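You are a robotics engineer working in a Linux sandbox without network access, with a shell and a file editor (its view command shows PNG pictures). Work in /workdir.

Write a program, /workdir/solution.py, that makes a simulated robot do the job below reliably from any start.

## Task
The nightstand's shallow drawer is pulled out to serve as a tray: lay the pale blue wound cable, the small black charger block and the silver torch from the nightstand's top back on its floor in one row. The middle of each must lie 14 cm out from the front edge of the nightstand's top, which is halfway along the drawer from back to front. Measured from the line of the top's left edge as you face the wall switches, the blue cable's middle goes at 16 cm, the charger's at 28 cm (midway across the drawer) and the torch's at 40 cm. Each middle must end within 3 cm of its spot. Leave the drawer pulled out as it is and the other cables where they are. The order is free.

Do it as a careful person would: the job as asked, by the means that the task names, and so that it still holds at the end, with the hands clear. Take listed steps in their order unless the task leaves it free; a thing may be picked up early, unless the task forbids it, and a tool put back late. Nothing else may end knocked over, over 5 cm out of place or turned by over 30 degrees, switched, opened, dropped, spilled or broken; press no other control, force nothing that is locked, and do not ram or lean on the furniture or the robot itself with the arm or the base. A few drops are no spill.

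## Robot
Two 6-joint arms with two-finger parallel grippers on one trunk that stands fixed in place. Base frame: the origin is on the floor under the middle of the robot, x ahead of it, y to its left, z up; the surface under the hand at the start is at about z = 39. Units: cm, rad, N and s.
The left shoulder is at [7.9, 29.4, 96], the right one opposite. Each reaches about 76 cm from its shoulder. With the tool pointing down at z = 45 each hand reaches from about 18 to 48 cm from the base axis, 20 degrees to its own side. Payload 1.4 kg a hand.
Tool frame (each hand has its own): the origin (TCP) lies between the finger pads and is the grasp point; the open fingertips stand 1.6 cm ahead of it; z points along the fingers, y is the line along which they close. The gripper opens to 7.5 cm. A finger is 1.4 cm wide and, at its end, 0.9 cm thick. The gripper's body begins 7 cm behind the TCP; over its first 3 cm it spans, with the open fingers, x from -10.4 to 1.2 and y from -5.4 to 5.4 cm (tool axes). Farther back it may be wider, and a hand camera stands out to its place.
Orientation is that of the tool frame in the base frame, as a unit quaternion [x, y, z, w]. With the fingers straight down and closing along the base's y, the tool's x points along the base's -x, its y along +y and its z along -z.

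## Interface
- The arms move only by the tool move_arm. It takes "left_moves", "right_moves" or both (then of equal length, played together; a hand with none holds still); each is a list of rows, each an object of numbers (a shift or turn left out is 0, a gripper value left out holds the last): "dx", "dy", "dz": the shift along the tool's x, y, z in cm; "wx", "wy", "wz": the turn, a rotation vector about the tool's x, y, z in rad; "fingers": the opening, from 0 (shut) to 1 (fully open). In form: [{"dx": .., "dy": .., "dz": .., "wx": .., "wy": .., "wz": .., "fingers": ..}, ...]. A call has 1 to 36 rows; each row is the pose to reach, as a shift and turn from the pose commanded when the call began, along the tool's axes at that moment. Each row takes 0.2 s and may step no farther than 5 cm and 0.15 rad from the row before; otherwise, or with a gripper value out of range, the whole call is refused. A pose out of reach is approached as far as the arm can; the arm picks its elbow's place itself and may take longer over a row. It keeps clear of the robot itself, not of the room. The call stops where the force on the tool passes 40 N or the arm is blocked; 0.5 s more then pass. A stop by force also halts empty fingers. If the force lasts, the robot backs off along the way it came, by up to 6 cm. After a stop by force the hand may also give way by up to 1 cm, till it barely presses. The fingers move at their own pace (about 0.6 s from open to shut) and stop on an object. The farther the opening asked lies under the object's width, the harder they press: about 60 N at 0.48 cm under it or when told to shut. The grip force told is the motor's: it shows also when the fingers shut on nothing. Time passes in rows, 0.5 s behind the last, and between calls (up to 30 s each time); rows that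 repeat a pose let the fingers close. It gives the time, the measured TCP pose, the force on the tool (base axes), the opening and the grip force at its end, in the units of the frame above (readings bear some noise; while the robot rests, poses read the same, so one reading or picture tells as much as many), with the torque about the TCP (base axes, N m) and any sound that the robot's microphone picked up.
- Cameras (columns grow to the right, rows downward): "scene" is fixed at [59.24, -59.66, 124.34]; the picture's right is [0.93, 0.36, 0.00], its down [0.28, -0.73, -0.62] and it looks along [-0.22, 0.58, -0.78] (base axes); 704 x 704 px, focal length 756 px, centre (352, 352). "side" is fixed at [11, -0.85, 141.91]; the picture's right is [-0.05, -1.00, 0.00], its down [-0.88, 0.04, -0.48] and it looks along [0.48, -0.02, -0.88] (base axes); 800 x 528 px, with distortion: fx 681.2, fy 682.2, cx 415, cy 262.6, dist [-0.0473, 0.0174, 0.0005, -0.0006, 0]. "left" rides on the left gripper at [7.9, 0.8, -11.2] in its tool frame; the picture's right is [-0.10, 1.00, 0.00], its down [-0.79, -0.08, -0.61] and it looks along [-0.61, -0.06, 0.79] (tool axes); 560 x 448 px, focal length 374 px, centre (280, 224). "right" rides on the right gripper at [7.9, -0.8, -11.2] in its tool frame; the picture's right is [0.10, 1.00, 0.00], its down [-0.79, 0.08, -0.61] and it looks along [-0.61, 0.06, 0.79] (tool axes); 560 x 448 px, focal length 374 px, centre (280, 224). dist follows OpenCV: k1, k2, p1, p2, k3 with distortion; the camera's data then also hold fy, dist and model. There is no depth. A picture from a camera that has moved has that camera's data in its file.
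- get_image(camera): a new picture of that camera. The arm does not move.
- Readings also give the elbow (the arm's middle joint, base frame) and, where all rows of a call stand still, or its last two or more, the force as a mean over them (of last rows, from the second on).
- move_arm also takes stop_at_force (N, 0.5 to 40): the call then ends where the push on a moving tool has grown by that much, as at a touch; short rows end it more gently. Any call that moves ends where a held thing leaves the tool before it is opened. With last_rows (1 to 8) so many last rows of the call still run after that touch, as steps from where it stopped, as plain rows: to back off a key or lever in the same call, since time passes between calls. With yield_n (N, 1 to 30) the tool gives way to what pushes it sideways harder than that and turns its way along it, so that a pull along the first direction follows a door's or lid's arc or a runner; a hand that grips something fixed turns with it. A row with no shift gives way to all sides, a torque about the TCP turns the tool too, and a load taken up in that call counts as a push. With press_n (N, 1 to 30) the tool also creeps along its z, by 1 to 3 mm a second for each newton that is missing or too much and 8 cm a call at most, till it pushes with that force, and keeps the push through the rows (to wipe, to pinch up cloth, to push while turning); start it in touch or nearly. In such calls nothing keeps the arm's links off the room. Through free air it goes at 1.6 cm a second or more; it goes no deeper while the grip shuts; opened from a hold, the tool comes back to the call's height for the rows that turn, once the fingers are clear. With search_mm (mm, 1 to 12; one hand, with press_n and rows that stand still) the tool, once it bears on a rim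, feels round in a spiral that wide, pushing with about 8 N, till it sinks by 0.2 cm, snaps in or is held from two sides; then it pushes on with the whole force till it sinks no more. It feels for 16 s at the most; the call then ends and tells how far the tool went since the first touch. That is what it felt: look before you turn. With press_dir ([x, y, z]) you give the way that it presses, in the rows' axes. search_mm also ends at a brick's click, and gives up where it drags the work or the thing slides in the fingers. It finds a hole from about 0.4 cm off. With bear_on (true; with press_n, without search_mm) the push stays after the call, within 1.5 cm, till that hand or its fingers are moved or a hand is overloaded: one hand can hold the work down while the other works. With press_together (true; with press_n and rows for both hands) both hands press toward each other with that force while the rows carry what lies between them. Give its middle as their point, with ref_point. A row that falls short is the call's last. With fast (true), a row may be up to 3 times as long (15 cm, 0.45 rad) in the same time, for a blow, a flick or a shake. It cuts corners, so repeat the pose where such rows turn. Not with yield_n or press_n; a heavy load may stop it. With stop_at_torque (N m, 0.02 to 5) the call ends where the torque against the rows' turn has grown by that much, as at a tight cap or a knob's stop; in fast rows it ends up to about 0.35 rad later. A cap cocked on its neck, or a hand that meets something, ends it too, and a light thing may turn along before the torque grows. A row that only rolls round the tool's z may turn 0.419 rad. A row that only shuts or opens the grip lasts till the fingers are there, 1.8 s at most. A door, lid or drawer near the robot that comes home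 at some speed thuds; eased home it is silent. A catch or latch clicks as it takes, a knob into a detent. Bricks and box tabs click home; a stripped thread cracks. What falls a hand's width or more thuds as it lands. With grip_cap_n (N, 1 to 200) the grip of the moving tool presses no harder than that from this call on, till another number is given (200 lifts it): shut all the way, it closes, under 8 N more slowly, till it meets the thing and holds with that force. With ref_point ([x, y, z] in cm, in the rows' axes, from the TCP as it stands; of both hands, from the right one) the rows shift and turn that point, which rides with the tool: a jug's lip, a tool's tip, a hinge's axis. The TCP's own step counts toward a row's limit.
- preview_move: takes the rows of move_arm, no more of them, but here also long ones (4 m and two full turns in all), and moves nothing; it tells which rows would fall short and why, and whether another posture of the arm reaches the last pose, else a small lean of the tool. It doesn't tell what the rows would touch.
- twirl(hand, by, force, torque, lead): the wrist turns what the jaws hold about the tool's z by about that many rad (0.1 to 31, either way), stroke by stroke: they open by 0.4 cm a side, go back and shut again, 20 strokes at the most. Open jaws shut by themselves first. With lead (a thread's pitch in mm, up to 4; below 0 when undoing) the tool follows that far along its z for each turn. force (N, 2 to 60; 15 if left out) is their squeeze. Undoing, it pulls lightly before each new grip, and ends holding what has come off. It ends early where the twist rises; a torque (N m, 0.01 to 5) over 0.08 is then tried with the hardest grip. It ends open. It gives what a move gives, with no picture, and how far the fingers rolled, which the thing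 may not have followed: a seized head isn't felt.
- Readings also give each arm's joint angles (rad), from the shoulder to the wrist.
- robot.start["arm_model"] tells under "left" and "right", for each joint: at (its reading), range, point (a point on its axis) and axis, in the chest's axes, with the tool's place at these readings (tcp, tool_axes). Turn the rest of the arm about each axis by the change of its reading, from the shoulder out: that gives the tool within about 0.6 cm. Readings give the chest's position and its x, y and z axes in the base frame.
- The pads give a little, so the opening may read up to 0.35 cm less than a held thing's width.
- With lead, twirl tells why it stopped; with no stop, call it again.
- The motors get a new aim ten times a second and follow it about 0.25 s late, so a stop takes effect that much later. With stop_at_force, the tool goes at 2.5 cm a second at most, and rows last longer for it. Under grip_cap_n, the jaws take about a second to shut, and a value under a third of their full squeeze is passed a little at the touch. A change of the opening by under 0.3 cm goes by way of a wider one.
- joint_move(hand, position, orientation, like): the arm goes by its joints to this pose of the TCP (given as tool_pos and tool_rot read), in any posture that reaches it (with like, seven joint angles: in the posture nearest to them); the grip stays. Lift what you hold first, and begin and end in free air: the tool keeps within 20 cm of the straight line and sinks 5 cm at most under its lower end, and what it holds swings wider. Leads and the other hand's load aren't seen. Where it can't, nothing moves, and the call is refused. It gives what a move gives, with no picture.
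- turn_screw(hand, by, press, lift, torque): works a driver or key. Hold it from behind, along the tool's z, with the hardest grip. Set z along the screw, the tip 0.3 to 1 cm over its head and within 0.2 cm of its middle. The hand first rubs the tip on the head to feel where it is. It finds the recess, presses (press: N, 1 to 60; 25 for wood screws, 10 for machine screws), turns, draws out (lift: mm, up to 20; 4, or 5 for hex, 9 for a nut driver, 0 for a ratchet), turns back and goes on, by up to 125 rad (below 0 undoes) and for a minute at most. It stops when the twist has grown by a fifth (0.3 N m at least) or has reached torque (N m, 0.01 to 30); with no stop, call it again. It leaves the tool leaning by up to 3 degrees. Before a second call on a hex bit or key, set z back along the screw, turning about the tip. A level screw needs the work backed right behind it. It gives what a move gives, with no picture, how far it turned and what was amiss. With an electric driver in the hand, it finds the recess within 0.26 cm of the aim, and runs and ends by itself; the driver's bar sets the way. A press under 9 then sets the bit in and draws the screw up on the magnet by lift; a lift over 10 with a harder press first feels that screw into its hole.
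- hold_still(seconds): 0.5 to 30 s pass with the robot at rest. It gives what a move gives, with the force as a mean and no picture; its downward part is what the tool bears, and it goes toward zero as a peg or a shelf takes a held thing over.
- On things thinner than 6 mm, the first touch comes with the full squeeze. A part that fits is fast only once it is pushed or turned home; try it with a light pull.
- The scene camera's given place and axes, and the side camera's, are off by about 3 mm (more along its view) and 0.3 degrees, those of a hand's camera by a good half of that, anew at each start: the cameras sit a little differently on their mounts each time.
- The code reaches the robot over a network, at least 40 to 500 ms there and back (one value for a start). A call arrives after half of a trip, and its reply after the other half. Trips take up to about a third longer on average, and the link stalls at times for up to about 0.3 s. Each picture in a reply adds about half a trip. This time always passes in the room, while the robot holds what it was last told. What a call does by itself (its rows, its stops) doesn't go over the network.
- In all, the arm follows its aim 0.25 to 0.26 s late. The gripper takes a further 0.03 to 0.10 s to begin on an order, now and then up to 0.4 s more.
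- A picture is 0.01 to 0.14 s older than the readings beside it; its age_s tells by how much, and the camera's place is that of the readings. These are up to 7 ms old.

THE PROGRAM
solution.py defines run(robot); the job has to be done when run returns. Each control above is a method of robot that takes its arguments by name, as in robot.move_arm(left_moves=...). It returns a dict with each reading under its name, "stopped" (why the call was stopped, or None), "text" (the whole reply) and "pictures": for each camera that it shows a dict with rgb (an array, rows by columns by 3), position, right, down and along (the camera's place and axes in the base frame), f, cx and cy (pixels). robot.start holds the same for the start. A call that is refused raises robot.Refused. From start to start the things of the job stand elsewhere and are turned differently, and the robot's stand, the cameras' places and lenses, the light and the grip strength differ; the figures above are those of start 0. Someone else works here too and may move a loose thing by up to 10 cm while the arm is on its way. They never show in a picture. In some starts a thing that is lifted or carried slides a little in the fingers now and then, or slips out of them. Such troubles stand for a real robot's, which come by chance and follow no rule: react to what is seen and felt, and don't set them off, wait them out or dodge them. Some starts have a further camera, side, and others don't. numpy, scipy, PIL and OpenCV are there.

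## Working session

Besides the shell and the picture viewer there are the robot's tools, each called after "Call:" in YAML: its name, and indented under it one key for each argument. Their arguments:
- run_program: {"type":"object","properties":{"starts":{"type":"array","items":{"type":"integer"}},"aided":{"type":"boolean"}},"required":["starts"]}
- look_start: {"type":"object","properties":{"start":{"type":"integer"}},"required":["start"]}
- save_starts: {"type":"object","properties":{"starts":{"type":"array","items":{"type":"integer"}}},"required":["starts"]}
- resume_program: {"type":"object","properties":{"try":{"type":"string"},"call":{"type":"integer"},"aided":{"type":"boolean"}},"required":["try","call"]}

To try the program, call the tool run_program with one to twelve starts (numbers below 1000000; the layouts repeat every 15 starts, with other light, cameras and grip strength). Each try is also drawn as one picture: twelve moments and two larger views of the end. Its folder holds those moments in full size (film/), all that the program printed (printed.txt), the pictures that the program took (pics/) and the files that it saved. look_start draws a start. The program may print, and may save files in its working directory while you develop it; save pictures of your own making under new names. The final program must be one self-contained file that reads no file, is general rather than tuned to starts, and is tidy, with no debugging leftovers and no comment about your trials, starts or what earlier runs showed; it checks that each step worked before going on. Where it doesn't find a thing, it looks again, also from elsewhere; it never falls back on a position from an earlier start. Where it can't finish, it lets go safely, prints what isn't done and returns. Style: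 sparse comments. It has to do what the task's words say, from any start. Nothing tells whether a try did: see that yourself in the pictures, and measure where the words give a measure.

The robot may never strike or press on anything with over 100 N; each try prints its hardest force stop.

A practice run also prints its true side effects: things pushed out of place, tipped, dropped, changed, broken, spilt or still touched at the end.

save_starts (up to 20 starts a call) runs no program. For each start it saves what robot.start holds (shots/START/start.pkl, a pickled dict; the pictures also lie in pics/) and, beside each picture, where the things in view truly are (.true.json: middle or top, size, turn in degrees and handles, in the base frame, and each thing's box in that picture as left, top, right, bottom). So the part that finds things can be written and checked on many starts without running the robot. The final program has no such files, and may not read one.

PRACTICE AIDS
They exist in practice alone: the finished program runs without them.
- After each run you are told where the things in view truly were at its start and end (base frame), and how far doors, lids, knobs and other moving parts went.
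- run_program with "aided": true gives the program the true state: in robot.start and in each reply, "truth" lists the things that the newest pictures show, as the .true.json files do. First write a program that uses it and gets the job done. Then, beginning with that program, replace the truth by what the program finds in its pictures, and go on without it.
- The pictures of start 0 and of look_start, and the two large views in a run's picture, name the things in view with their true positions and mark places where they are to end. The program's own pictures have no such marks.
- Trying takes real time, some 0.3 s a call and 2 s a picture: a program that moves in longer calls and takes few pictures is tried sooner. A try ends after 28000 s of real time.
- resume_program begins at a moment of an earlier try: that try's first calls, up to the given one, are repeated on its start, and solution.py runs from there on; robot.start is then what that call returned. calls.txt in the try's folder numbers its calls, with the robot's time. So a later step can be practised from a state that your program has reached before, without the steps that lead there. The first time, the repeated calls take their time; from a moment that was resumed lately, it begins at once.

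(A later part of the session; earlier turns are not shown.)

Call:
run_program:
  starts: [50022,50023,50024,61200,61201,61202,61203,61204,61205,61206,61207,61208]

```text
start 50022: the program ran to its end; ended at 486 s after 295 calls; force stops 0; side effects: none; picture: runs/042_start50022/film.png
truly, at the start (base frame, cm): charger middle [56.7, 12.0, 53.1], turned -90.0 degrees; nightstand drawer top [38.0, 5.1, 39.0], turned -90.0 degrees; torch middle [67.6, -17.1, 54.2], turned 0.0 degrees; wound cable middle [58.6, 22.3, 52.9], turned 85.0 degrees; wound cable middle [60.4, -2.1, 53.4], turned -139.0 degrees; wound cable middle [46.8, -12.9, 40.1], turned -90.0 degrees; nightstand drawer middle [40.0, 5.1, 41.9], slid to 30.0 (shut 0.0, open 30.0); small plug middle [61.8, 5.4, 52.3], turned 123.0 degrees; nightstand drawer ring middle [20.8, 5.1, 43.5], turned to 0.0 degrees (shut 0.0, open 100.0); wide plug middle [73.3, -8.2, 52.4], turned -171.0 degrees; handset middle [36.4, -52.7, 60.6], turned -90.0 degrees
truly, at the end (base frame, cm): charger middle [38.0, 5.7, 40.1], turned -139.0 degrees; nightstand drawer top [38.0, 5.1, 39.0], turned -90.0 degrees; torch middle [37.9, -6.5, 41.2], turned 29.0 degrees; wound cable middle [37.5, 17.1, 39.9], turned -32.0 degrees; handset cord middle [12.2, -58.3, 55.9]; hash key middle [32.3, -62.8, 58.5], slid to -0.0 (shut 0.0, open 0.2); zero key middle [32.3, -60.6, 58.5], slid to -0.0 (shut 0.0, open 0.2); star key middle [32.3, -58.4, 58.5], slid to -0.0 (shut 0.0, open 0.2); nine key middle [34.7, -62.8, 58.5], slid to -0.0 (shut 0.0, open 0.2); eight key middle [34.7, -60.6, 58.5], slid to -0.0 (shut 0.0, open 0.2); seven key middle [34.7, -58.4, 58.5], slid to -0.0 (shut 0.0,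 open 0.2)
truly, parts that move: nightstand drawer slides from 0 (shut) to 300 (open) mm: 300 at the start, 299.9 to 300 on the way, 300 at the end; nightstand drawer ring turns from 0 (shut) to 100 (open) degrees: 0 at the start, 0 to 0 on the way, 0 at the end; hash key slides from 0 (shut) to 2 (open) mm: -0 at the start, -0 to -0 on the way, -0 at the end; zero key slides from 0 (shut) to 2 (open) mm: -0 at the start, -0 to -0 on the way, -0 at the end; star key slides from 0 (shut) to 2 (open) mm: -0 at the start, -0 to -0 on the way, -0 at the end; nine key slides from 0 (shut) to 2 (open) mm: -0 at the start, -0 to -0 on the way, -0 at the end; eight key slides from 0 (shut) to 2 (open) mm: -0 at the start, -0 to -0 on the way, -0 at the end; seven key slides from 0 (shut) to 2 (open) mm: -0 at the start, -0 to -0 on the way, -0 at the end
The torch does not lie as the survey showed.
The fingers got no firm hold of the torch.
The right arm was stopped: stopped in row 1 (right hand): the held thing left the tool; the commanded pose is now the measured one
The left arm was stopped: stopped in row 4 (left hand): the held thing left the tool; the commanded pose is now the measured one
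Done: the torch lies 0.3 cm from its spot.
Done: the cable lies 0.4 cm from its spot.
Done: the charger lies 1.0 cm from its spot.

start 50023: the program ran to its end; ended at 277 s after 172 calls; force stops 0; side effects: none; picture: runs/042_start50023/film.png
truly, at the start (base frame, cm): charger middle [56.7, 2.0, 53.1], turned -90.0 degrees; nightstand drawer top [38.0, -5.0, 39.0], turned -90.0 degrees; torch middle [69.0, -25.8, 54.2], turned 0.0 degrees; wound cable middle [55.1, 14.6, 52.9], turned -180.0 degrees; wound cable middle [60.4, -12.1, 53.4], turned -139.0 degrees; small plug middle [61.8, -4.7, 52.3], turned 123.0 degrees; nightstand drawer middle [40.0, -5.0, 41.9], slid to 30.0 (shut 0.0, open 30.0); nightstand drawer ring middle [20.8, -5.0, 43.5], turned to 0.0 degrees (shut 0.0, open 100.0); wound cable middle [46.8, -22.9, 40.1], turned -90.0 degrees; wide plug middle [73.3, -18.2, 52.4], turned -171.0 degrees; handset middle [36.4, -62.7, 60.6], turned -90.0 degrees
truly, at the end (base frame, cm): charger middle [38.1, -4.9, 40.1], turned -139.0 degrees; nightstand drawer top [38.1, -5.0, 39.0], turned -90.0 degrees; torch middle [38.2, -16.3, 41.2], turned 27.0 degrees; wound cable middle [38.1, 7.0, 39.9], turned 156.0 degrees; handset cord middle [12.2, -68.3, 55.9]; star key middle [32.3, -68.4, 58.5], slid to -0.0 (shut 0.0, open 0.2); zero key middle [32.3, -70.6, 58.5], slid to -0.0 (shut 0.0, open 0.2); hash key middle [32.3, -72.8, 58.5], slid to -0.0 (shut 0.0, open 0.2); handset middle [36.4, -62.7, 60.6], turned -90.0 degrees; seven key middle [34.7, -68.4, 58.5], slid to -0.0 (shut 0.0, open 0.2); eight key middle [34.7, -70.6, 58.5], slid to -0.0 (shut 0.0, open 0.2); nine key middle [34.7, -72.8, 58.5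], slid to -0.0 (shut 0.0, open 0.2)
truly, parts that move: nightstand drawer slides from 0 (shut) to 300 (open) mm: 300 at the start, 298.8 to 300 on the way, 298.8 at the end; nightstand drawer ring turns from 0 (shut) to 100 (open) degrees: 0 at the start, 0 to 0 on the way, 0 at the end; star key slides from 0 (shut) to 2 (open) mm: -0 at the start, -0 to -0 on the way, -0 at the end; zero key slides from 0 (shut) to 2 (open) mm: -0 at the start, -0 to -0 on the way, -0 at the end; hash key slides from 0 (shut) to 2 (open) mm: -0 at the start, -0 to -0 on the way, -0 at the end; seven key slides from 0 (shut) to 2 (open) mm: -0 at the start, -0 to -0 on the way, -0 at the end; eight key slides from 0 (shut) to 2 (open) mm: -0 at the start, -0 to -0 on the way, -0 at the end; nine key slides from 0 (shut) to 2 (open) mm: -0 at the start, -0 to -0 on the way, -0 at the end
Done: the torch lies 0.6 cm from its spot.
Done: the cable lies 0.1 cm from its spot.
Done: the charger lies 0.3 cm from its spot.

start 50024: the program ran to its end; ended at 505 s after 293 calls; force stops 0; side effects: none; picture: runs/042_start50024/film.png
truly, at the start (base frame, cm): charger middle [61.7, 7.0, 53.1], turned -90.0 degrees; nightstand drawer top [43.0, 0.0, 39.0], turned -90.0 degrees; torch middle [67.7, -22.6, 54.2], turned 0.0 degrees; wound cable middle [60.5, 15.8, 52.9], turned -83.0 degrees; wound cable middle [65.4, -7.1, 53.4], turned -139.0 degrees; nightstand drawer middle [45.0, 0.0, 41.9], slid to 30.0 (shut 0.0, open 30.0); wound cable middle [51.8, -17.9, 40.1], turned -90.0 degrees; small plug middle [66.8, 0.3, 52.3], turned 123.0 degrees
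truly, at the end (base frame, cm): charger middle [43.1, 0.2, 40.1], turned -143.0 degrees; nightstand drawer top [43.0, 0.0, 39.0], turned -90.0 degrees; torch middle [44.0, -10.8, 41.2], turned 37.0 degrees; wound cable middle [43.4, 12.4, 39.9], turned 18.0 degrees; handset cord middle [17.2, -63.3, 55.9]; star key middle [37.3, -63.4, 58.5], slid to -0.0 (shut 0.0, open 0.2); zero key middle [37.3, -65.6, 58.5], slid to -0.0 (shut 0.0, open 0.2)
truly, parts that move: nightstand drawer slides from 0 (shut) to 300 (open) mm: 300 at the start, 299.8 to 300 on the way, 299.8 at the end; star key slides from 0 (shut) to 2 (open) mm: -0 at the start, -0 to -0 on the way, -0 at the end; zero key slides from 0 (shut) to 2 (open) mm: -0 at the start, -0 to -0 on the way, -0 at the end; hash key slides from 0 (shut) to 2 (open) mm: -0 at the start, -0 to -0 on the way, -0 at the end; one key slides from 0 (shut) to 2 (open) mm: -0 at the start, -0 to -0 on the way, -0 at the end
The torch does not lie as the survey showed.
Done: the torch lies 1.9 cm from its spot.
Done: the cable lies 0.6 cm from its spot.
Done: the charger lies 0.3 cm from its spot.

start 61200: the program ran to its end; ended at 272 s after 172 calls; force stops 0; side effects: none; picture: runs/042_start61200/film.png
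truly, at the start (base frame, cm): charger middle [51.7, 2.0, 53.1], turned -90.0 degrees; nightstand drawer top [33.0, -5.0, 39.0], turned -90.0 degrees; torch middle [64.0, -24.7, 54.2], turned 0.0 degrees; wound cable middle [53.5, 9.7, 52.9], turned -86.0 degrees; wound cable middle [55.4, -12.1, 53.4], turned -139.0 degrees; small plug middle [56.8, -4.6, 52.3], turned 123.0 degrees; wound cable middle [41.8, -22.9, 40.1], turned -90.0 degrees; wide plug middle [68.3, -18.2, 52.4], turned -171.0 degrees; nightstand drawer middle [35.0, -5.0, 41.9], slid to 30.0 (shut 0.0, open 30.0); handset middle [31.4, -62.7, 60.6], turned -90.0 degrees; telephone line middle [61.9, -52.9, 54.4]; nightstand drawer ring middle [15.8, -5.0, 43.5], turned to 0.0 degrees (shut 0.0, open 100.0)
truly, at the end (base frame, cm): charger middle [33.7, -4.1, 40.1], turned -170.0 degrees; nightstand drawer top [33.1, -5.0, 39.0], turned -90.0 degrees; torch middle [33.4, -16.9, 41.2], turned 23.0 degrees; wound cable middle [33.4, 6.6, 39.9], turned -49.0 degrees; handset cord middle [7.2, -68.3, 55.9]; star key middle [27.3, -68.4, 58.5], slid to -0.0 (shut 0.0, open 0.2); zero key middle [27.3, -70.6, 58.5], slid to -0.0 (shut 0.0, open 0.2); hash key middle [27.3, -72.8, 58.5], slid to -0.0 (shut 0.0, open 0.2); handset middle [31.4, -62.7, 60.6], turned -90.0 degrees; seven key middle [29.7, -68.4, 58.5], slid to -0.0 (shut 0.0, open 0.2); eight key middle [29.7, -70.6, 58.5], slid to -0.0 (shut 0.0, open 0.2); nine key middle [29.7, -72.8, 58.5], slid to -0.0 (shut 0.0, open 0.2); four key middle [32.1, -68.4, 58.5], slid to -0.0 (shut 0.0, open 0.2); five key middle [32.1, -70.6, 58.5], slid to -0.0 (shut 0.0, open 0.2); telephone middle [31.5, -67.5, 57.1], turned -90.0 degrees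; six key middle [32.1, -72.8, 58.5], slid to -0.0 (shut 0.0, open 0.2)
truly, parts that move: nightstand drawer slides from 0 (shut) to 300 (open) mm: 300 at the start, 299.1 to 300 on the way, 299.1 at the end; nightstand drawer ring turns from 0 (shut) to 100 (open) degrees: 0 at the start, 0 to 0 on the way, 0 at the end; star key slides from 0 (shut) to 2 (open) mm: -0 at the start, -0 to -0 on the way, -0 at the end; zero key slides from 0 (shut) to 2 (open) mm: -0 at the start, -0 to -0 on the way, -0 at the end; hash key slides from 0 (shut) to 2 (open) mm: -0 at the start, -0 to -0 on the way, -0 at the end; seven key slides from 0 (shut) to 2 (open) mm: -0 at the start, -0 to -0 on the way, -0 at the end; eight key slides from 0 (shut) to 2 (open) mm: -0 at the start, -0 to -0 on the way, -0 at the end; nine key slides from 0 (shut) to 2 (open) mm: -0 at the start, -0 to -0 on the way, -0 at the end
Done: the torch lies 0.2 cm from its spot.
Done: the cable lies 0.7 cm from its spot.
Done: the charger lies 1.3 cm from its spot.

start 61201: the program ran to its end; ended at 300 s after 171 calls; force stops 0; side effects: none; picture: runs/042_start61201/film.png
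truly, at the start (base frame, cm): charger middle [51.7, 7.0, 53.1], turned -90.0 degrees; nightstand drawer top [33.0, 0.0, 39.0], turned -90.0 degrees; torch middle [63.4, -23.1, 54.2], turned 0.0 degrees; wound cable middle [50.1, 16.4, 52.9], turned 13.0 degrees; wound cable middle [55.4, -7.1, 53.4], turned -139.0 degrees; small plug middle [56.8, 0.4, 52.3], turned 123.0 degrees; wound cable middle [41.8, -17.9, 40.1], turned -90.0 degrees; nightstand drawer middle [35.0, 0.0, 41.9], slid to 30.0 (shut 0.0, open 30.0); wide plug middle [68.3, -13.2, 52.4], turned -171.0 degrees; nightstand drawer ring middle [15.8, 0.0, 43.5], turned to 0.0 degrees (shut 0.0, open 100.0)
truly, at the end (base frame, cm): charger middle [33.5, 0.8, 40.1], turned -131.0 degrees; nightstand drawer top [33.0, 0.0, 39.0], turned -90.0 degrees; torch middle [32.5, -11.3, 41.2], turned 25.0 degrees; wound cable middle [33.5, 12.0, 39.9], turned 16.0 degrees; handset cord middle [7.2, -63.3, 55.9]; star key middle [27.3, -63.4, 58.5], slid to -0.0 (shut 0.0, open 0.2); zero key middle [27.3, -65.6, 58.5], slid to -0.0 (shut 0.0, open 0.2); hash key middle [27.3, -67.8, 58.5], slid to -0.0 (shut 0.0, open 0.2); seven key middle [29.7, -63.4, 58.5], slid to -0.0 (shut 0.0, open 0.2); eight key middle [29.7, -65.6, 58.5], slid to -0.0 (shut 0.0, open 0.2); handset middle [31.4, -57.7, 60.6], turned -90.0 degrees; four key middle [32.1, -63.4, 58.5], slid to -0.0 (shut 0.0, open 0.2); telephone middle [31.5, -62.5, 57.1], turned -90.0 degrees; one key middle [34.5, -63.4, 58.5], slid to -0.0 (shut 0.0, open 0.2)
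truly, parts that move: nightstand drawer slides from 0 (shut) to 300 (open) mm: 300 at the start, 300 to 300 on the way, 300 at the end; nightstand drawer ring turns from 0 (shut) to 100 (open) degrees: 0 at the start, 0 to 0 on the way, 0 at the end; star key slides from 0 (shut) to 2 (open) mm: -0 at the start, -0 to -0 on the way, -0 at the end; zero key slides from 0 (shut) to 2 (open) mm: -0 at the start, -0 to -0 on the way, -0 at the end; seven key slides from 0 (shut) to 2 (open) mm: -0 at the start, -0 to -0 on the way, -0 at the end; eight key slides from 0 (shut) to 2 (open) mm: -0 at the start, -0 to -0 on the way, -0 at the end; four key slides from 0 (shut) to 2 (open) mm: -0 at the start, -0 to -0 on the way, -0 at the end; one key slides from 0 (shut) to 2 (open) mm: -0 at the start, -0 to -0 on the way, -0 at the end
Done: the torch lies 1.0 cm from its spot.
Done: the cable lies 0.7 cm from its spot.
Done: the charger lies 1.3 cm from its spot.

start 61202: the program ran to its end; ended at 269 s after 157 calls; force stops 0; side effects: none; picture: runs/042_start61202/film.png
truly, at the start (base frame, cm): charger middle [51.7, 12.0, 53.1], turned -90.0 degrees; nightstand drawer top [33.0, 5.1, 39.0], turned -90.0 degrees; torch middle [65.5, -19.4, 54.2], turned 0.0 degrees; wound cable middle [52.8, 21.5, 52.9], turned -135.0 degrees; wound cable middle [55.4, -2.1, 53.4], turned -139.0 degrees; small plug middle [56.8, 5.4, 52.3], turned 123.0 degrees; nightstand drawer middle [35.0, 5.1, 41.9], slid to 30.0 (shut 0.0, open 30.0); wound cable middle [41.8, -12.9, 40.1], turned -90.0 degrees; wide plug middle [68.3, -8.2, 52.4], turned -171.0 degrees
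truly, at the end (base frame, cm): charger middle [33.2, 5.3, 40.1], turned -122.0 degrees; nightstand drawer top [33.0, 5.1, 39.0], turned -90.0 degrees; torch middle [33.1, -5.6, 41.2], turned 20.0 degrees; wound cable middle [33.2, 17.5, 39.9], turned -145.0 degrees; handset cord middle [7.2, -58.3, 55.9]; zero key middle [27.3, -60.6, 58.5], slid to -0.0 (shut 0.0, open 0.2); hash key middle [27.3, -62.8, 58.5], slid to -0.0 (shut 0.0, open 0.2); star key middle [27.3, -58.4, 58.5], slid to -0.0 (shut 0.0, open 0.2); eight key middle [29.7, -60.6, 58.5], slid to -0.0 (shut 0.0, open 0.2); nine key middle [29.7, -62.8, 58.5], slid to -0.0 (shut 0.0, open 0.2); seven key middle [29.7, -58.4, 58.5], slid to -0.0 (shut 0.0, open 0.2); handset middle [31.4, -52.7, 60.6], turned -90.0 degrees; five key middle [32.1, -60.6, 58.5], slid to -0.0 (shut 0.0, open 0.2); six key middle [32.1, -62.8, 58.5], slid to -0.0 (shut 0.0, open 0.2); four key middle [32.1, -58.4, 58.5], slid to -0.0 (shut 0.0, open 0.2); telephone middle [31.5, -57.5, 57.1], turned -90.0 degrees
truly, parts that move: nightstand drawer slides from 0 (shut) to 300 (open) mm: 300 at the start, 299.9 to 300 on the way, 299.9 at the end; zero key slides from 0 (shut) to 2 (open) mm: -0 at the start, -0 to -0 on the way, -0 at the end; star key slides from 0 (shut) to 2 (open) mm: -0 at the start, -0 to -0 on the way, -0 at the end; eight key slides from 0 (shut) to 2 (open) mm: -0 at the start, -0 to -0 on the way, -0 at the end; nine key slides from 0 (shut) to 2 (open) mm: -0 at the start, -0 to -0 on the way, -0 at the end; seven key slides from 0 (shut) to 2 (open) mm: -0 at the start, -0 to -0 on the way, -0 at the end; five key slides from 0 (shut) to 2 (open) mm: -0 at the start, -0 to -0 on the way,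 -0 at the end; six key slides from 0 (shut) to 2 (open) mm: -0 at the start, -0 to -0 on the way, -0 at the end
The right arm was stopped: stopped in row 14 (right hand): the held thing left the tool; the commanded pose is now the measured one
Done: the torch lies 1.2 cm from its spot.
Done: the cable lies 0.3 cm from its spot.
Done: the charger lies 0.5 cm from its spot.

start 61203: the program ran to its end; ended at 296 s after 175 calls; force stops 0; side effects: none; picture: runs/042_start61203/film.png
truly, at the start (base frame, cm): charger middle [51.7, 7.0, 53.1], turned -90.0 degrees; nightstand drawer top [33.0, 0.0, 39.0], turned -90.0 degrees; torch middle [69.7, -25.2, 54.2], turned 0.0 degrees; wound cable middle [50.9, 16.3, 52.9], turned 28.0 degrees; wound cable middle [55.4, -7.1, 53.4], turned -139.0 degrees; small plug middle [56.8, 0.4, 52.3], turned 123.0 degrees; nightstand drawer middle [35.0, 0.0, 41.9], slid to 30.0 (shut 0.0, open 30.0); wound cable middle [41.8, -17.9, 40.1], turned -90.0 degrees; wide plug middle [68.3, -13.2, 52.4], turned -171.0 degrees
truly, at the end (base frame, cm): charger middle [33.0, 0.5, 40.1], turned -141.0 degrees; nightstand drawer top [33.1, 0.0, 39.0], turned -90.0 degrees; torch middle [33.0, -11.2, 41.2], turned 32.0 degrees; wound cable middle [33.1, 12.3, 39.9], turned 14.0 degrees; handset cord middle [7.2, -63.3, 55.9]; star key middle [27.3, -63.4, 58.5], slid to -0.0 (shut 0.0, open 0.2); zero key middle [27.3, -65.6, 58.5], slid to -0.0 (shut 0.0, open 0.2); hash key middle [27.3, -67.8, 58.5], slid to -0.0 (shut 0.0, open 0.2); seven key middle [29.7, -63.4, 58.5], slid to -0.0 (shut 0.0, open 0.2); handset middle [31.4, -57.7, 60.6], turned -90.0 degrees; eight key middle [29.7, -65.6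, 58.5], slid to -0.0 (shut 0.0, open 0.2); nine key middle [29.7, -67.8, 58.5], slid to -0.0 (shut 0.0, open 0.2); four key middle [32.1, -63.4, 58.5], slid to -0.0 (shut 0.0, open 0.2); five key middle [32.1, -65.6, 58.5], slid to -0.0 (shut 0.0, open 0.2); six key middle [32.1, -67.8, 58.5], slid to -0.0 (shut 0.0, open 0.2); telephone middle [31.5, -62.5, 57.1], turned -90.0 degrees
truly, parts that move: nightstand drawer slides from 0 (shut) to 300 (open) mm: 300 at the start, 299 to 300 on the way, 299.1 at the end; star key slides from 0 (shut) to 2 (open) mm: -0 at the start, -0 to -0 on the way, -0 at the end; zero key slides from 0 (shut) to 2 (open) mm: -0 at the start, -0 to -0 on the way, -0 at the end; hash key slides from 0 (shut) to 2 (open) mm: -0 at the start, -0 to -0 on the way, -0 at the end; seven key slides from 0 (shut) to 2 (open) mm: -0 at the start, -0 to -0 on the way, -0 at the end; eight key slides from 0 (shut) to 2 (open) mm: -0 at the start, -0 to -0 on the way, -0 at the end; nine key slides from 0 (shut) to 2 (open) mm: -0 at the start, -0 to -0 on the way, -0 at the end; four key slides from 0 (shut) to 2 (open) mm: -0 at the start, -0 to -0 on the way, -0 at the end
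Done: the torch lies 0.3 cm from its spot.
Done: the cable lies 0.1 cm from its spot.
Done: the charger lies 0.2 cm from its spot.

start 61204: the program ran to its end; ended at 295 s after 211 calls; force stops 0; side effects: none; picture: runs/042_start61204/film.png
truly, at the start (base frame, cm): charger middle [56.7, 7.0, 53.1], turned -90.0 degrees; nightstand drawer top [38.0, 0.0, 39.0], turned -90.0 degrees; torch middle [65.3, -18.3, 54.2], turned 0.0 degrees; wound cable middle [58.0, 19.9, 52.9], turned 103.0 degrees; wound cable middle [60.4, -7.1, 53.4], turned -139.0 degrees; small plug middle [61.8, 0.3, 52.3], turned 123.0 degrees; nightstand drawer middle [40.0, 0.0, 41.9], slid to 30.0 (shut 0.0, open 30.0); wound cable middle [46.8, -17.9, 40.1], turned -90.0 degrees; wide plug middle [73.3, -13.2, 52.4], turned -171.0 degrees
truly, at the end (base frame, cm): charger middle [38.4, 0.3, 40.1], turned -141.0 degrees; nightstand drawer top [38.0, 0.0, 39.0], turned -90.0 degrees; torch middle [38.6, -11.0, 41.2], turned 27.0 degrees; wound cable middle [37.9, 12.9, 39.9], turned 134.0 degrees; handset cord middle [12.2, -63.3, 55.9]; star key middle [32.3, -63.4, 58.5], slid to -0.0 (shut 0.0, open 0.2); zero key middle [32.3, -65.6, 58.5], slid to -0.0 (shut 0.0, open 0.2); hash key middle [32.3, -67.8, 58.5], slid to -0.0 (shut 0.0, open 0.2); seven key middle [34.7, -63.4, 58.5], slid to -0.0 (shut 0.0, open 0.2); handset middle [36.4, -57.7, 60.6], turned -90.0 degrees; eight key middle [34.7, -65.6, 58.5], slid to -0.0 (shut 0.0, open 0.2); nine key middle [34.7, -67.8, 58.5], slid to -0.0 (shut 0.0, open 0.2); four key middle [37.1, -63.4, 58.5], slid to -0.0 (shut 0.0, open 0.2); five key middle [37.1, -65.6, 58.5], slid to -0.0 (shut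 0.0, open 0.2); six key middle [37.1, -67.8, 58.5], slid to -0.0 (shut 0.0, open 0.2); telephone middle [36.5, -62.5, 57.1], turned -90.0 degrees
truly, parts that move: nightstand drawer slides from 0 (shut) to 300 (open) mm: 300 at the start, 300 to 300 on the way, 300 at the end; star key slides from 0 (shut) to 2 (open) mm: -0 at the start, -0 to -0 on the way, -0 at the end; zero key slides from 0 (shut) to 2 (open) mm: -0 at the start, -0 to -0 on the way, -0 at the end; hash key slides from 0 (shut) to 2 (open) mm: -0 at the start, -0 to -0 on the way, -0 at the end; seven key slides from 0 (shut) to 2 (open) mm: -0 at the start, -0 to -0 on the way, -0 at the end; eight key slides from 0 (shut) to 2 (open) mm: -0 at the start, -0 to -0 on the way, -0 at the end; nine key slides from 0 (shut) to 2 (open) mm: -0 at the start, -0 to -0 on the way, -0 at the end; four key slides from 0 (shut) to 2 (open) mm: -0 at the start, -0 to -0 on the way, -0 at the end
Done: the torch lies 1.3 cm from its spot.
Done: the cable lies 0.9 cm from its spot.
Done: the charger lies 0.4 cm from its spot.

start 61205: the program ran to its end; ended at 251 s after 161 calls; force stops 0; side effects: none; picture: runs/042_start61205/film.png
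truly, at the start (base frame, cm): charger middle [51.7, 12.0, 53.1], turned -90.0 degrees; nightstand drawer top [33.0, 5.0, 39.0], turned -90.0 degrees; torch middle [65.4, -19.4, 54.2], turned 0.0 degrees; wound cable middle [53.7, 20.5, 52.9], turned -78.0 degrees; wound cable middle [55.4, -2.1, 53.4], turned -139.0 degrees; small plug middle [56.8, 5.4, 52.3], turned 123.0 degrees; wound cable middle [41.8, -12.9, 40.1], turned -90.0 degrees; wide plug middle [68.3, -8.2, 52.4], turned -171.0 degrees; nightstand drawer middle [35.0, 5.0, 41.9], slid to 30.0 (shut 0.0, open 30.0)
truly, at the end (base frame, cm): charger middle [32.8, 6.2, 40.1], turned -125.0 degrees; nightstand drawer top [33.0, 5.0, 39.0], turned -90.0 degrees; torch middle [34.1, -6.3, 41.2], turned 27.0 degrees; wound cable middle [33.2, 17.4, 39.9], turned -62.0 degrees; handset cord middle [7.2, -58.3, 55.9]; hash key middle [27.3, -62.8, 58.5], slid to -0.0 (shut 0.0, open 0.2); zero key middle [27.3, -60.6, 58.5], slid to -0.0 (shut 0.0, open 0.2); star key middle [27.3, -58.4, 58.5], slid to -0.0 (shut 0.0, open 0.2); nine key middle [29.7, -62.8, 58.5], slid to -0.0 (shut 0.0, open 0.2); eight key middle [29.7, -60.6, 58.5], slid to -0.0 (shut 0.0, open 0.2); seven key middle [29.7, -58.4, 58.5], slid to -0.0 (shut 0.0, open 0.2); handset middle [31.4, -52.7, 60.6], turned -90.0 degrees; six key middle [32.1, -62.8, 58.5], slid to -0.0 (shut 0.0, open 0.2); five key middle [32.1, -60.6, 58.5], slid to -0.0 (shut 0.0, open 0.2); four key middle [32.1, -58.4, 58.5], slid to -0.0 (shut 0.0, open 0.2); telephone middle [31.5, -57.5, 57.1], turned -90.0 degrees
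truly, parts that move: nightstand drawer slides from 0 (shut) to 300 (open) mm: 300 at the start, 300 to 300 on the way, 300 at the end; hash key slides from 0 (shut) to 2 (open) mm: -0 at the start, -0 to -0 on the way, -0 at the end; zero key slides from 0 (shut) to 2 (open) mm: -0 at the start, -0 to -0 on the way, -0 at the end; star key slides from 0 (shut) to 2 (open) mm: -0 at the start, -0 to -0 on the way, -0 at the end; nine key slides from 0 (shut) to 2 (open) mm: -0 at the start, -0 to -0 on the way, -0 at the end; eight key slides from 0 (shut) to 2 (open) mm: -0 at the start, -0 to -0 on the way, -0 at the end; seven key slides from 0 (shut) to 2 (open) mm: -0 at the start, -0 to -0 on the way, -0 at the end; six key slides from 0 (shut) to 2 (open) mm: -0 at the start, -0 to -0 on the way, -0 at the end
The right arm was stopped: stopped in row 14 (right hand): the held thing left the tool; the commanded pose is now the measured one
Done: the torch lies 1.1 cm from its spot.
Done: the cable lies 0.3 cm from its spot.
Done: the charger lies 1.4 cm from its spot.

start 61206: the program ran to its end; ended at 271 s after 170 calls; force stops 0; side effects: none; picture: runs/042_start61206/film.png
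truly, at the start (base frame, cm): charger middle [56.7, 2.0, 53.1], turned -90.0 degrees; nightstand drawer top [38.0, -5.0, 39.0], turned -90.0 degrees; torch middle [67.4, -30.6, 54.2], turned 0.0 degrees; wound cable middle [58.7, 12.4, 52.9], turned 166.0 degrees; small plug middle [61.8, -4.7, 52.3], turned 123.0 degrees; nightstand drawer middle [40.0, -5.0, 41.9], slid to 30.0 (shut 0.0, open 30.0); wound cable middle [60.4, -12.1, 53.4], turned -139.0 degrees; wound cable middle [46.8, -22.9, 40.1], turned -90.0 degrees; handset middle [36.4, -62.7, 60.6], turned -90.0 degrees
truly, at the end (base frame, cm): charger middle [37.8, -4.4, 40.1], turned -151.0 degrees; nightstand drawer top [38.0, -5.0, 39.0], turned -90.0 degrees; torch middle [37.6, -16.4, 41.2], turned 30.0 degrees; wound cable middle [38.1, 8.1, 39.9], turned -124.0 degrees; handset cord middle [12.2, -68.3, 55.9]; star key middle [32.3, -68.4, 58.5], slid to -0.0 (shut 0.0, open 0.2); zero key middle [32.3, -70.6, 58.5], slid to -0.0 (shut 0.0, open 0.2); hash key middle [32.3, -72.8, 58.5], slid to -0.0 (shut 0.0, open 0.2); handset middle [36.4, -62.7, 60.6], turned -90.0 degrees; seven key middle [34.7, -68.4, 58.5], slid to -0.0 (shut 0.0, open 0.2); eight key middle [34.7, -70.6, 58.5], slid to -0.0 (shut 0.0, open 0.2); nine key middle [34.7, -72.8, 58.5], slid to -0.0 (shut 0.0, open 0.2)
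truly, parts that move: nightstand drawer slides from 0 (shut) to 300 (open) mm: 300 at the start, 300 to 300 on the way, 300 at the end; star key slides from 0 (shut) to 2 (open) mm: -0 at the start, -0 to -0 on the way, -0 at the end; zero key slides from 0 (shut) to 2 (open) mm: -0 at the start, -0 to -0 on the way, -0 at the end; hash key slides from 0 (shut) to 2 (open) mm: -0 at the start, -0 to -0 on the way, -0 at the end; seven key slides from 0 (shut) to 2 (open) mm: -0 at the start, -0 to -0 on the way, -0 at the end; eight key slides from 0 (shut) to 2 (open) mm: -0 at the start, -0 to -0 on the way, -0 at the end; nine key slides from 0 (shut) to 2 (open) mm: -0 at the start, -0 to -0 on the way, -0 at the end; room light switch turns from -4 (shut) to 4 (open) degrees: 4.5 at the start, 4.5 to 4.5 on the way, 4.5 at the end
Done: the torch lies 0.7 cm from its spot.
Done: the cable lies 1.0 cm from its spot.
Done: the charger lies 0.9 cm from its spot.

start 61207: the program ran to its end; ended at 288 s after 185 calls; force stops 0; side effects: none; picture: runs/042_start61207/film.png
truly, at the start (base frame, cm): charger middle [56.7, 7.0, 53.1], turned -90.0 degrees; nightstand drawer top [38.0, 0.0, 39.0], turned -90.0 degrees; torch middle [66.8, -22.0, 54.2], turned 0.0 degrees; wound cable middle [58.0, 15.1, 52.9], turned 128.0 degrees; small plug middle [61.8, 0.3, 52.3], turned 123.0 degrees; nightstand drawer middle [40.0, 0.0, 41.9], slid to 30.0 (shut 0.0, open 30.0); wound cable middle [60.4, -7.1, 53.4], turned -139.0 degrees
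truly, at the end (base frame, cm): charger middle [37.9, 0.6, 40.1], turned -141.0 degrees; nightstand drawer top [38.0, 0.0, 39.0], turned -90.0 degrees; torch middle [37.9, -11.7, 41.2], turned 30.0 degrees; wound cable middle [37.7, 12.2, 39.9], turned -116.0 degrees; handset cord middle [12.2, -63.3, 55.9]; star key middle [32.3, -63.4, 58.5], slid to -0.0 (shut 0.0, open 0.2); zero key middle [32.3, -65.6, 58.5], slid to -0.0 (shut 0.0, open 0.2); hash key middle [32.3, -67.8, 58.5], slid to -0.0 (shut 0.0, open 0.2); seven key middle [34.7, -63.4, 58.5], slid to -0.0 (shut 0.0, open 0.2); eight key middle [34.7, -65.6, 58.5], slid to -0.0 (shut 0.0, open 0.2); handset middle [36.4, -57.7, 60.6], turned -90.0 degrees; nine key middle [34.7, -67.8, 58.5], slid to -0.0 (shut 0.0, open 0.2); four key middle [37.1, -63.4, 58.5], slid to -0.0 (shut 0.0, open 0.2)
truly, parts that move: nightstand drawer slides from 0 (shut) to 300 (open) mm: 300 at the start, 300 to 300 on the way, 300 at the end; star key slides from 0 (shut) to 2 (open) mm: -0 at the start, -0 to -0 on the way, -0 at the end; zero key slides from 0 (shut) to 2 (open) mm: -0 at the start, -0 to -0 on the way, -0 at the end; hash key slides from 0 (shut) to 2 (open) mm: -0 at the start, -0 to -0 on the way, -0 at the end; seven key slides from 0 (shut) to 2 (open) mm: -0 at the start, -0 to -0 on the way, -0 at the end; eight key slides from 0 (shut) to 2 (open) mm: -0 at the start, -0 to -0 on the way, -0 at the end; nine key slides from 0 (shut) to 2 (open) mm: -0 at the start, -0 to -0 on the way, -0 at the end; four key slides from 0 (shut) to 2 (open) mm: -0 at the start, -0 to -0 on the way, -0 at the end
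The torch does not lie as the survey showed.
The left arm was stopped: stopped in row 8 (left hand): the held thing left the tool; the commanded pose is now the measured one
Done: the torch lies 0.5 cm from its spot.
Done: the cable lies 0.3 cm from its spot.
Done: the charger lies 1.1 cm from its spot.

start 61208: the program ran to its end; ended at 279 s after 178 calls; force stops 0; side effects: none; picture: runs/042_start61208/film.png
truly, at the start (base frame, cm): charger middle [51.7, 12.0, 53.1], turned -90.0 degrees; nightstand drawer top [33.0, 5.0, 39.0], turned -90.0 degrees; torch middle [64.1, -16.0, 54.2], turned 0.0 degrees; wound cable middle [53.4, 22.2, 52.9], turned 125.0 degrees; small plug middle [56.8, 5.4, 52.3], turned 123.0 degrees; wound cable middle [55.4, -2.1, 53.4], turned -139.0 degrees; nightstand drawer middle [35.0, 5.0, 41.9], slid to 30.0 (shut 0.0, open 30.0); wound cable middle [41.8, -12.9, 40.1], turned -90.0 degrees; wide plug middle [68.3, -8.2, 52.4], turned -171.0 degrees
truly, at the end (base frame, cm): charger middle [33.2, 4.7, 40.1], turned -128.0 degrees; nightstand drawer top [33.0, 5.0, 39.0], turned -90.0 degrees; torch middle [33.3, -6.7, 41.2], turned 38.0 degrees; wound cable middle [33.0, 17.3, 39.9], turned 139.0 degrees; handset cord middle [7.2, -58.3, 55.9]; handset middle [31.4, -52.7, 60.6], turned -90.0 degrees; telephone middle [31.5, -57.5, 57.1], turned -90.0 degrees
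truly, parts that move: nightstand drawer slides from 0 (shut) to 300 (open) mm: 300 at the start, 300 to 300 on the way, 300 at the end; night light switch turns from -4 (shut) to 4 (open) degrees: -4.5 at the start, -4.5 to -4.5 on the way, -4.5 at the end; window bed lamp switch turns from -4 (shut) to 4 (open) degrees: -4.5 at the start, -4.5 to -4.5 on the way, -4.5 at the end; wall bed lamp switch turns from -4 (shut) to 4 (open) degrees: -4.5 at the start, -4.5 to -4.5 on the way, -4.5 at the end; room light switch turns from -4 (shut) to 4 (open) degrees: 4.5 at the start, 4.5 to 4.5 on the way, 4.5 at the end; do not disturb switch turns from -4 (shut) to 4 (open) degrees: -4.5 at the start, -4.5 to -4.5 on the way, -4.5 at the end; please clean switch turns from -4 (shut) to 4 (open) degrees: -4.5 at the start, -4.5 to -4.5 on the way, -4.5 at the end; hall light switch turns from -4 (shut) to 4 (open) degrees: 4.5 at the start, 4.5 to 4.5 on the way, 4.5 at the end
Done: the torch lies 0.4 cm from its spot.
Done: the cable lies 0.2 cm from its spot.
Done: the charger lies 0.4 cm from its spot.
```

```bash
cd /workdir/runs; for r in 042_start61202 042_start61205; do echo $r; awk '{printf "%s:%s%s ", $1, $2, ($4=="move_arm"?"":" "$4)}' $r/calls.txt | cut -c1-620; echo; ls $r/film | tr '\n' ' '; echo; done
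```

```text
042_start61202
1:1.8 2:4.2 joint_move 3:6.0 4:8.3 joint_move 5:8.6 get_image 6:9.1 get_image 7:16.7 joint_move 8:20.1 9:21.4 10:21.7 get_image 11:23.1 12:24.7 13:25.0 get_image 14:26.5 15:27.7 16:28.9 17:30.1 18:31.3 19:32.5 20:33.7 21:34.9 22:36.1 23:37.3 24:38.5 25:39.8 26:43.0 27:44.6 28:46.2 29:47.4 30:52.7 31:53.9 32:57.5 33:59.2 hold_still 34:61.7 35:62.9 36:65.3 37:68.9 38:71.4 joint_move 39:71.7 get_image 40:72.2 get_image 41:77.3 joint_move 42:80.3 43:82.9 44:83.2 get_image 45:84.7 46:86.3 47:86.6 get_image 48:88.0 49:89.2 50:90.4 51:91.7 52:92.9 53:94.1 54:95.3 55:96.6 56:97.8 57:99.0 58:100.2 59:103.2 60:104.8 61:109

00_0s.png 01_17s.png 02_43s.png 03_65s.png 04_77s.png 05_96s.png 06_123s.png 07_145s.png 08_172s.png 09_204s.png 10_242s.png 11_269s.png 
042_start61205
1:1.7 2:3.9 joint_move 3:5.6 4:8.0 joint_move 5:8.2 get_image 6:8.5 get_image 7:15.3 joint_move 8:18.6 9:19.7 10:19.9 get_image 11:21.1 12:22.6 13:22.7 get_image 14:23.9 15:25.1 16:26.1 17:27.2 18:28.3 19:29.4 20:30.4 21:31.5 22:32.7 23:33.7 24:34.9 25:36.0 26:37.0 27:38.4 28:41.3 29:42.8 30:44.6 31:45.7 32:49.2 33:50.9 hold_still 34:53.2 35:54.5 36:57.2 37:59.4 joint_move 38:59.6 get_image 39:60.0 get_image 40:65.3 joint_move 41:68.0 42:69.1 43:69.4 get_image 44:70.6 45:72.1 46:72.3 get_image 47:73.5 48:74.6 49:75.7 50:76.8 51:77.9 52:79.0 53:80.3 54:81.4 55:82.5 56:83.6 57:84.6 58:85.7 59:88.4 60:89.9 61:91.3 6

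00_0s.png 01_15s.png 02_38s.png 03_57s.png 04_71s.png 05_88s.png 06_117s.png 07_137s.png 08_163s.png 09_187s.png 10_232s.png 11_251s.png 
```

View /workdir/runs/042_start61205/film.png

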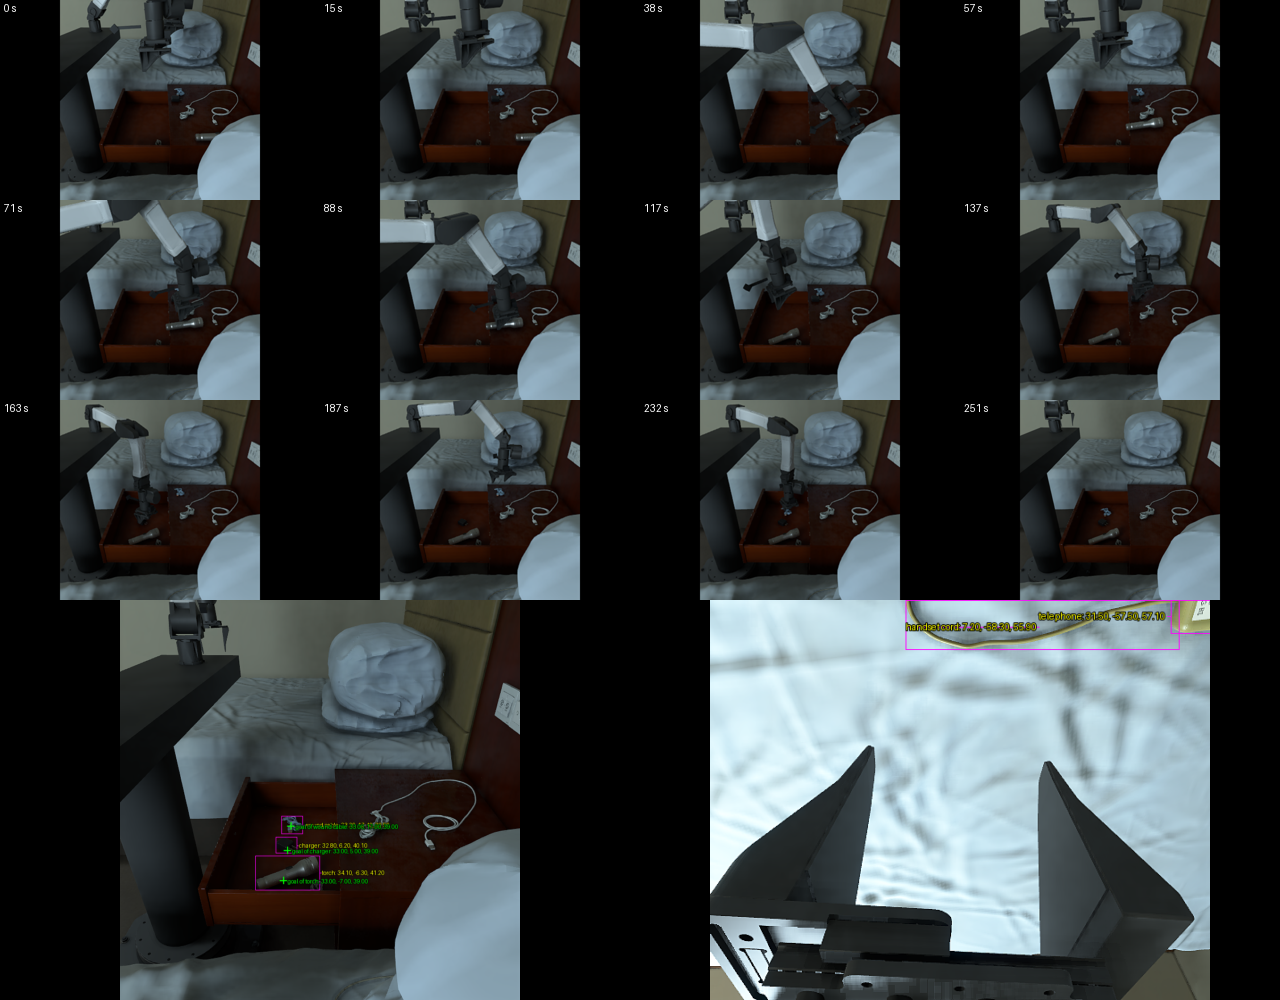

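```bash
cd /workdir; md5sum solution.py; wc -l solution.py; ls; ls dev; ls -d runs/* 2>/dev/null | tail -5
```

```text
393f2156797ba8579c8a14eba92e933d  solution.py
916 solution.py
__pycache__
dev
pics
runs
shots
solution.py
start0
aided_tail.py
build.py
cab.py
col.py
collect_tail.py
data.py
dev_tail.py
exp2_tail.py
exp3_tail.py
exp4_tail.py
exp5_tail.py
exp6_tail.py
exp7_tail.py
exp_tail.py
hand.py
herr.py
herr2.py
hovdata.py
lib.py
mk.sh
mont.py
old
p1_head.py
p2_see.py
p3_arm.py
p4_job.py
pil.py
replay.py
show.py
show2.py
shp.py
stereo.py
sub.py
t_al.py
t_body.py
t_body2.py
t_body3.py
t_dim.py
t_find.py
t_find2.py
t_hov.py
t_margin.py
t_ov.py
t_sight.py
t_sight2.py
t_sight3.py
t_stand.py
t_stand2.py
t_stat.py
t_torch.py
t_z.py
tclear.py
tdrop.py
tfar.py
tplan.py
tr.sh
wf.py
runs/042_start61204
runs/042_start61205
runs/042_start61206
runs/042_start61207
runs/042_start61208
```

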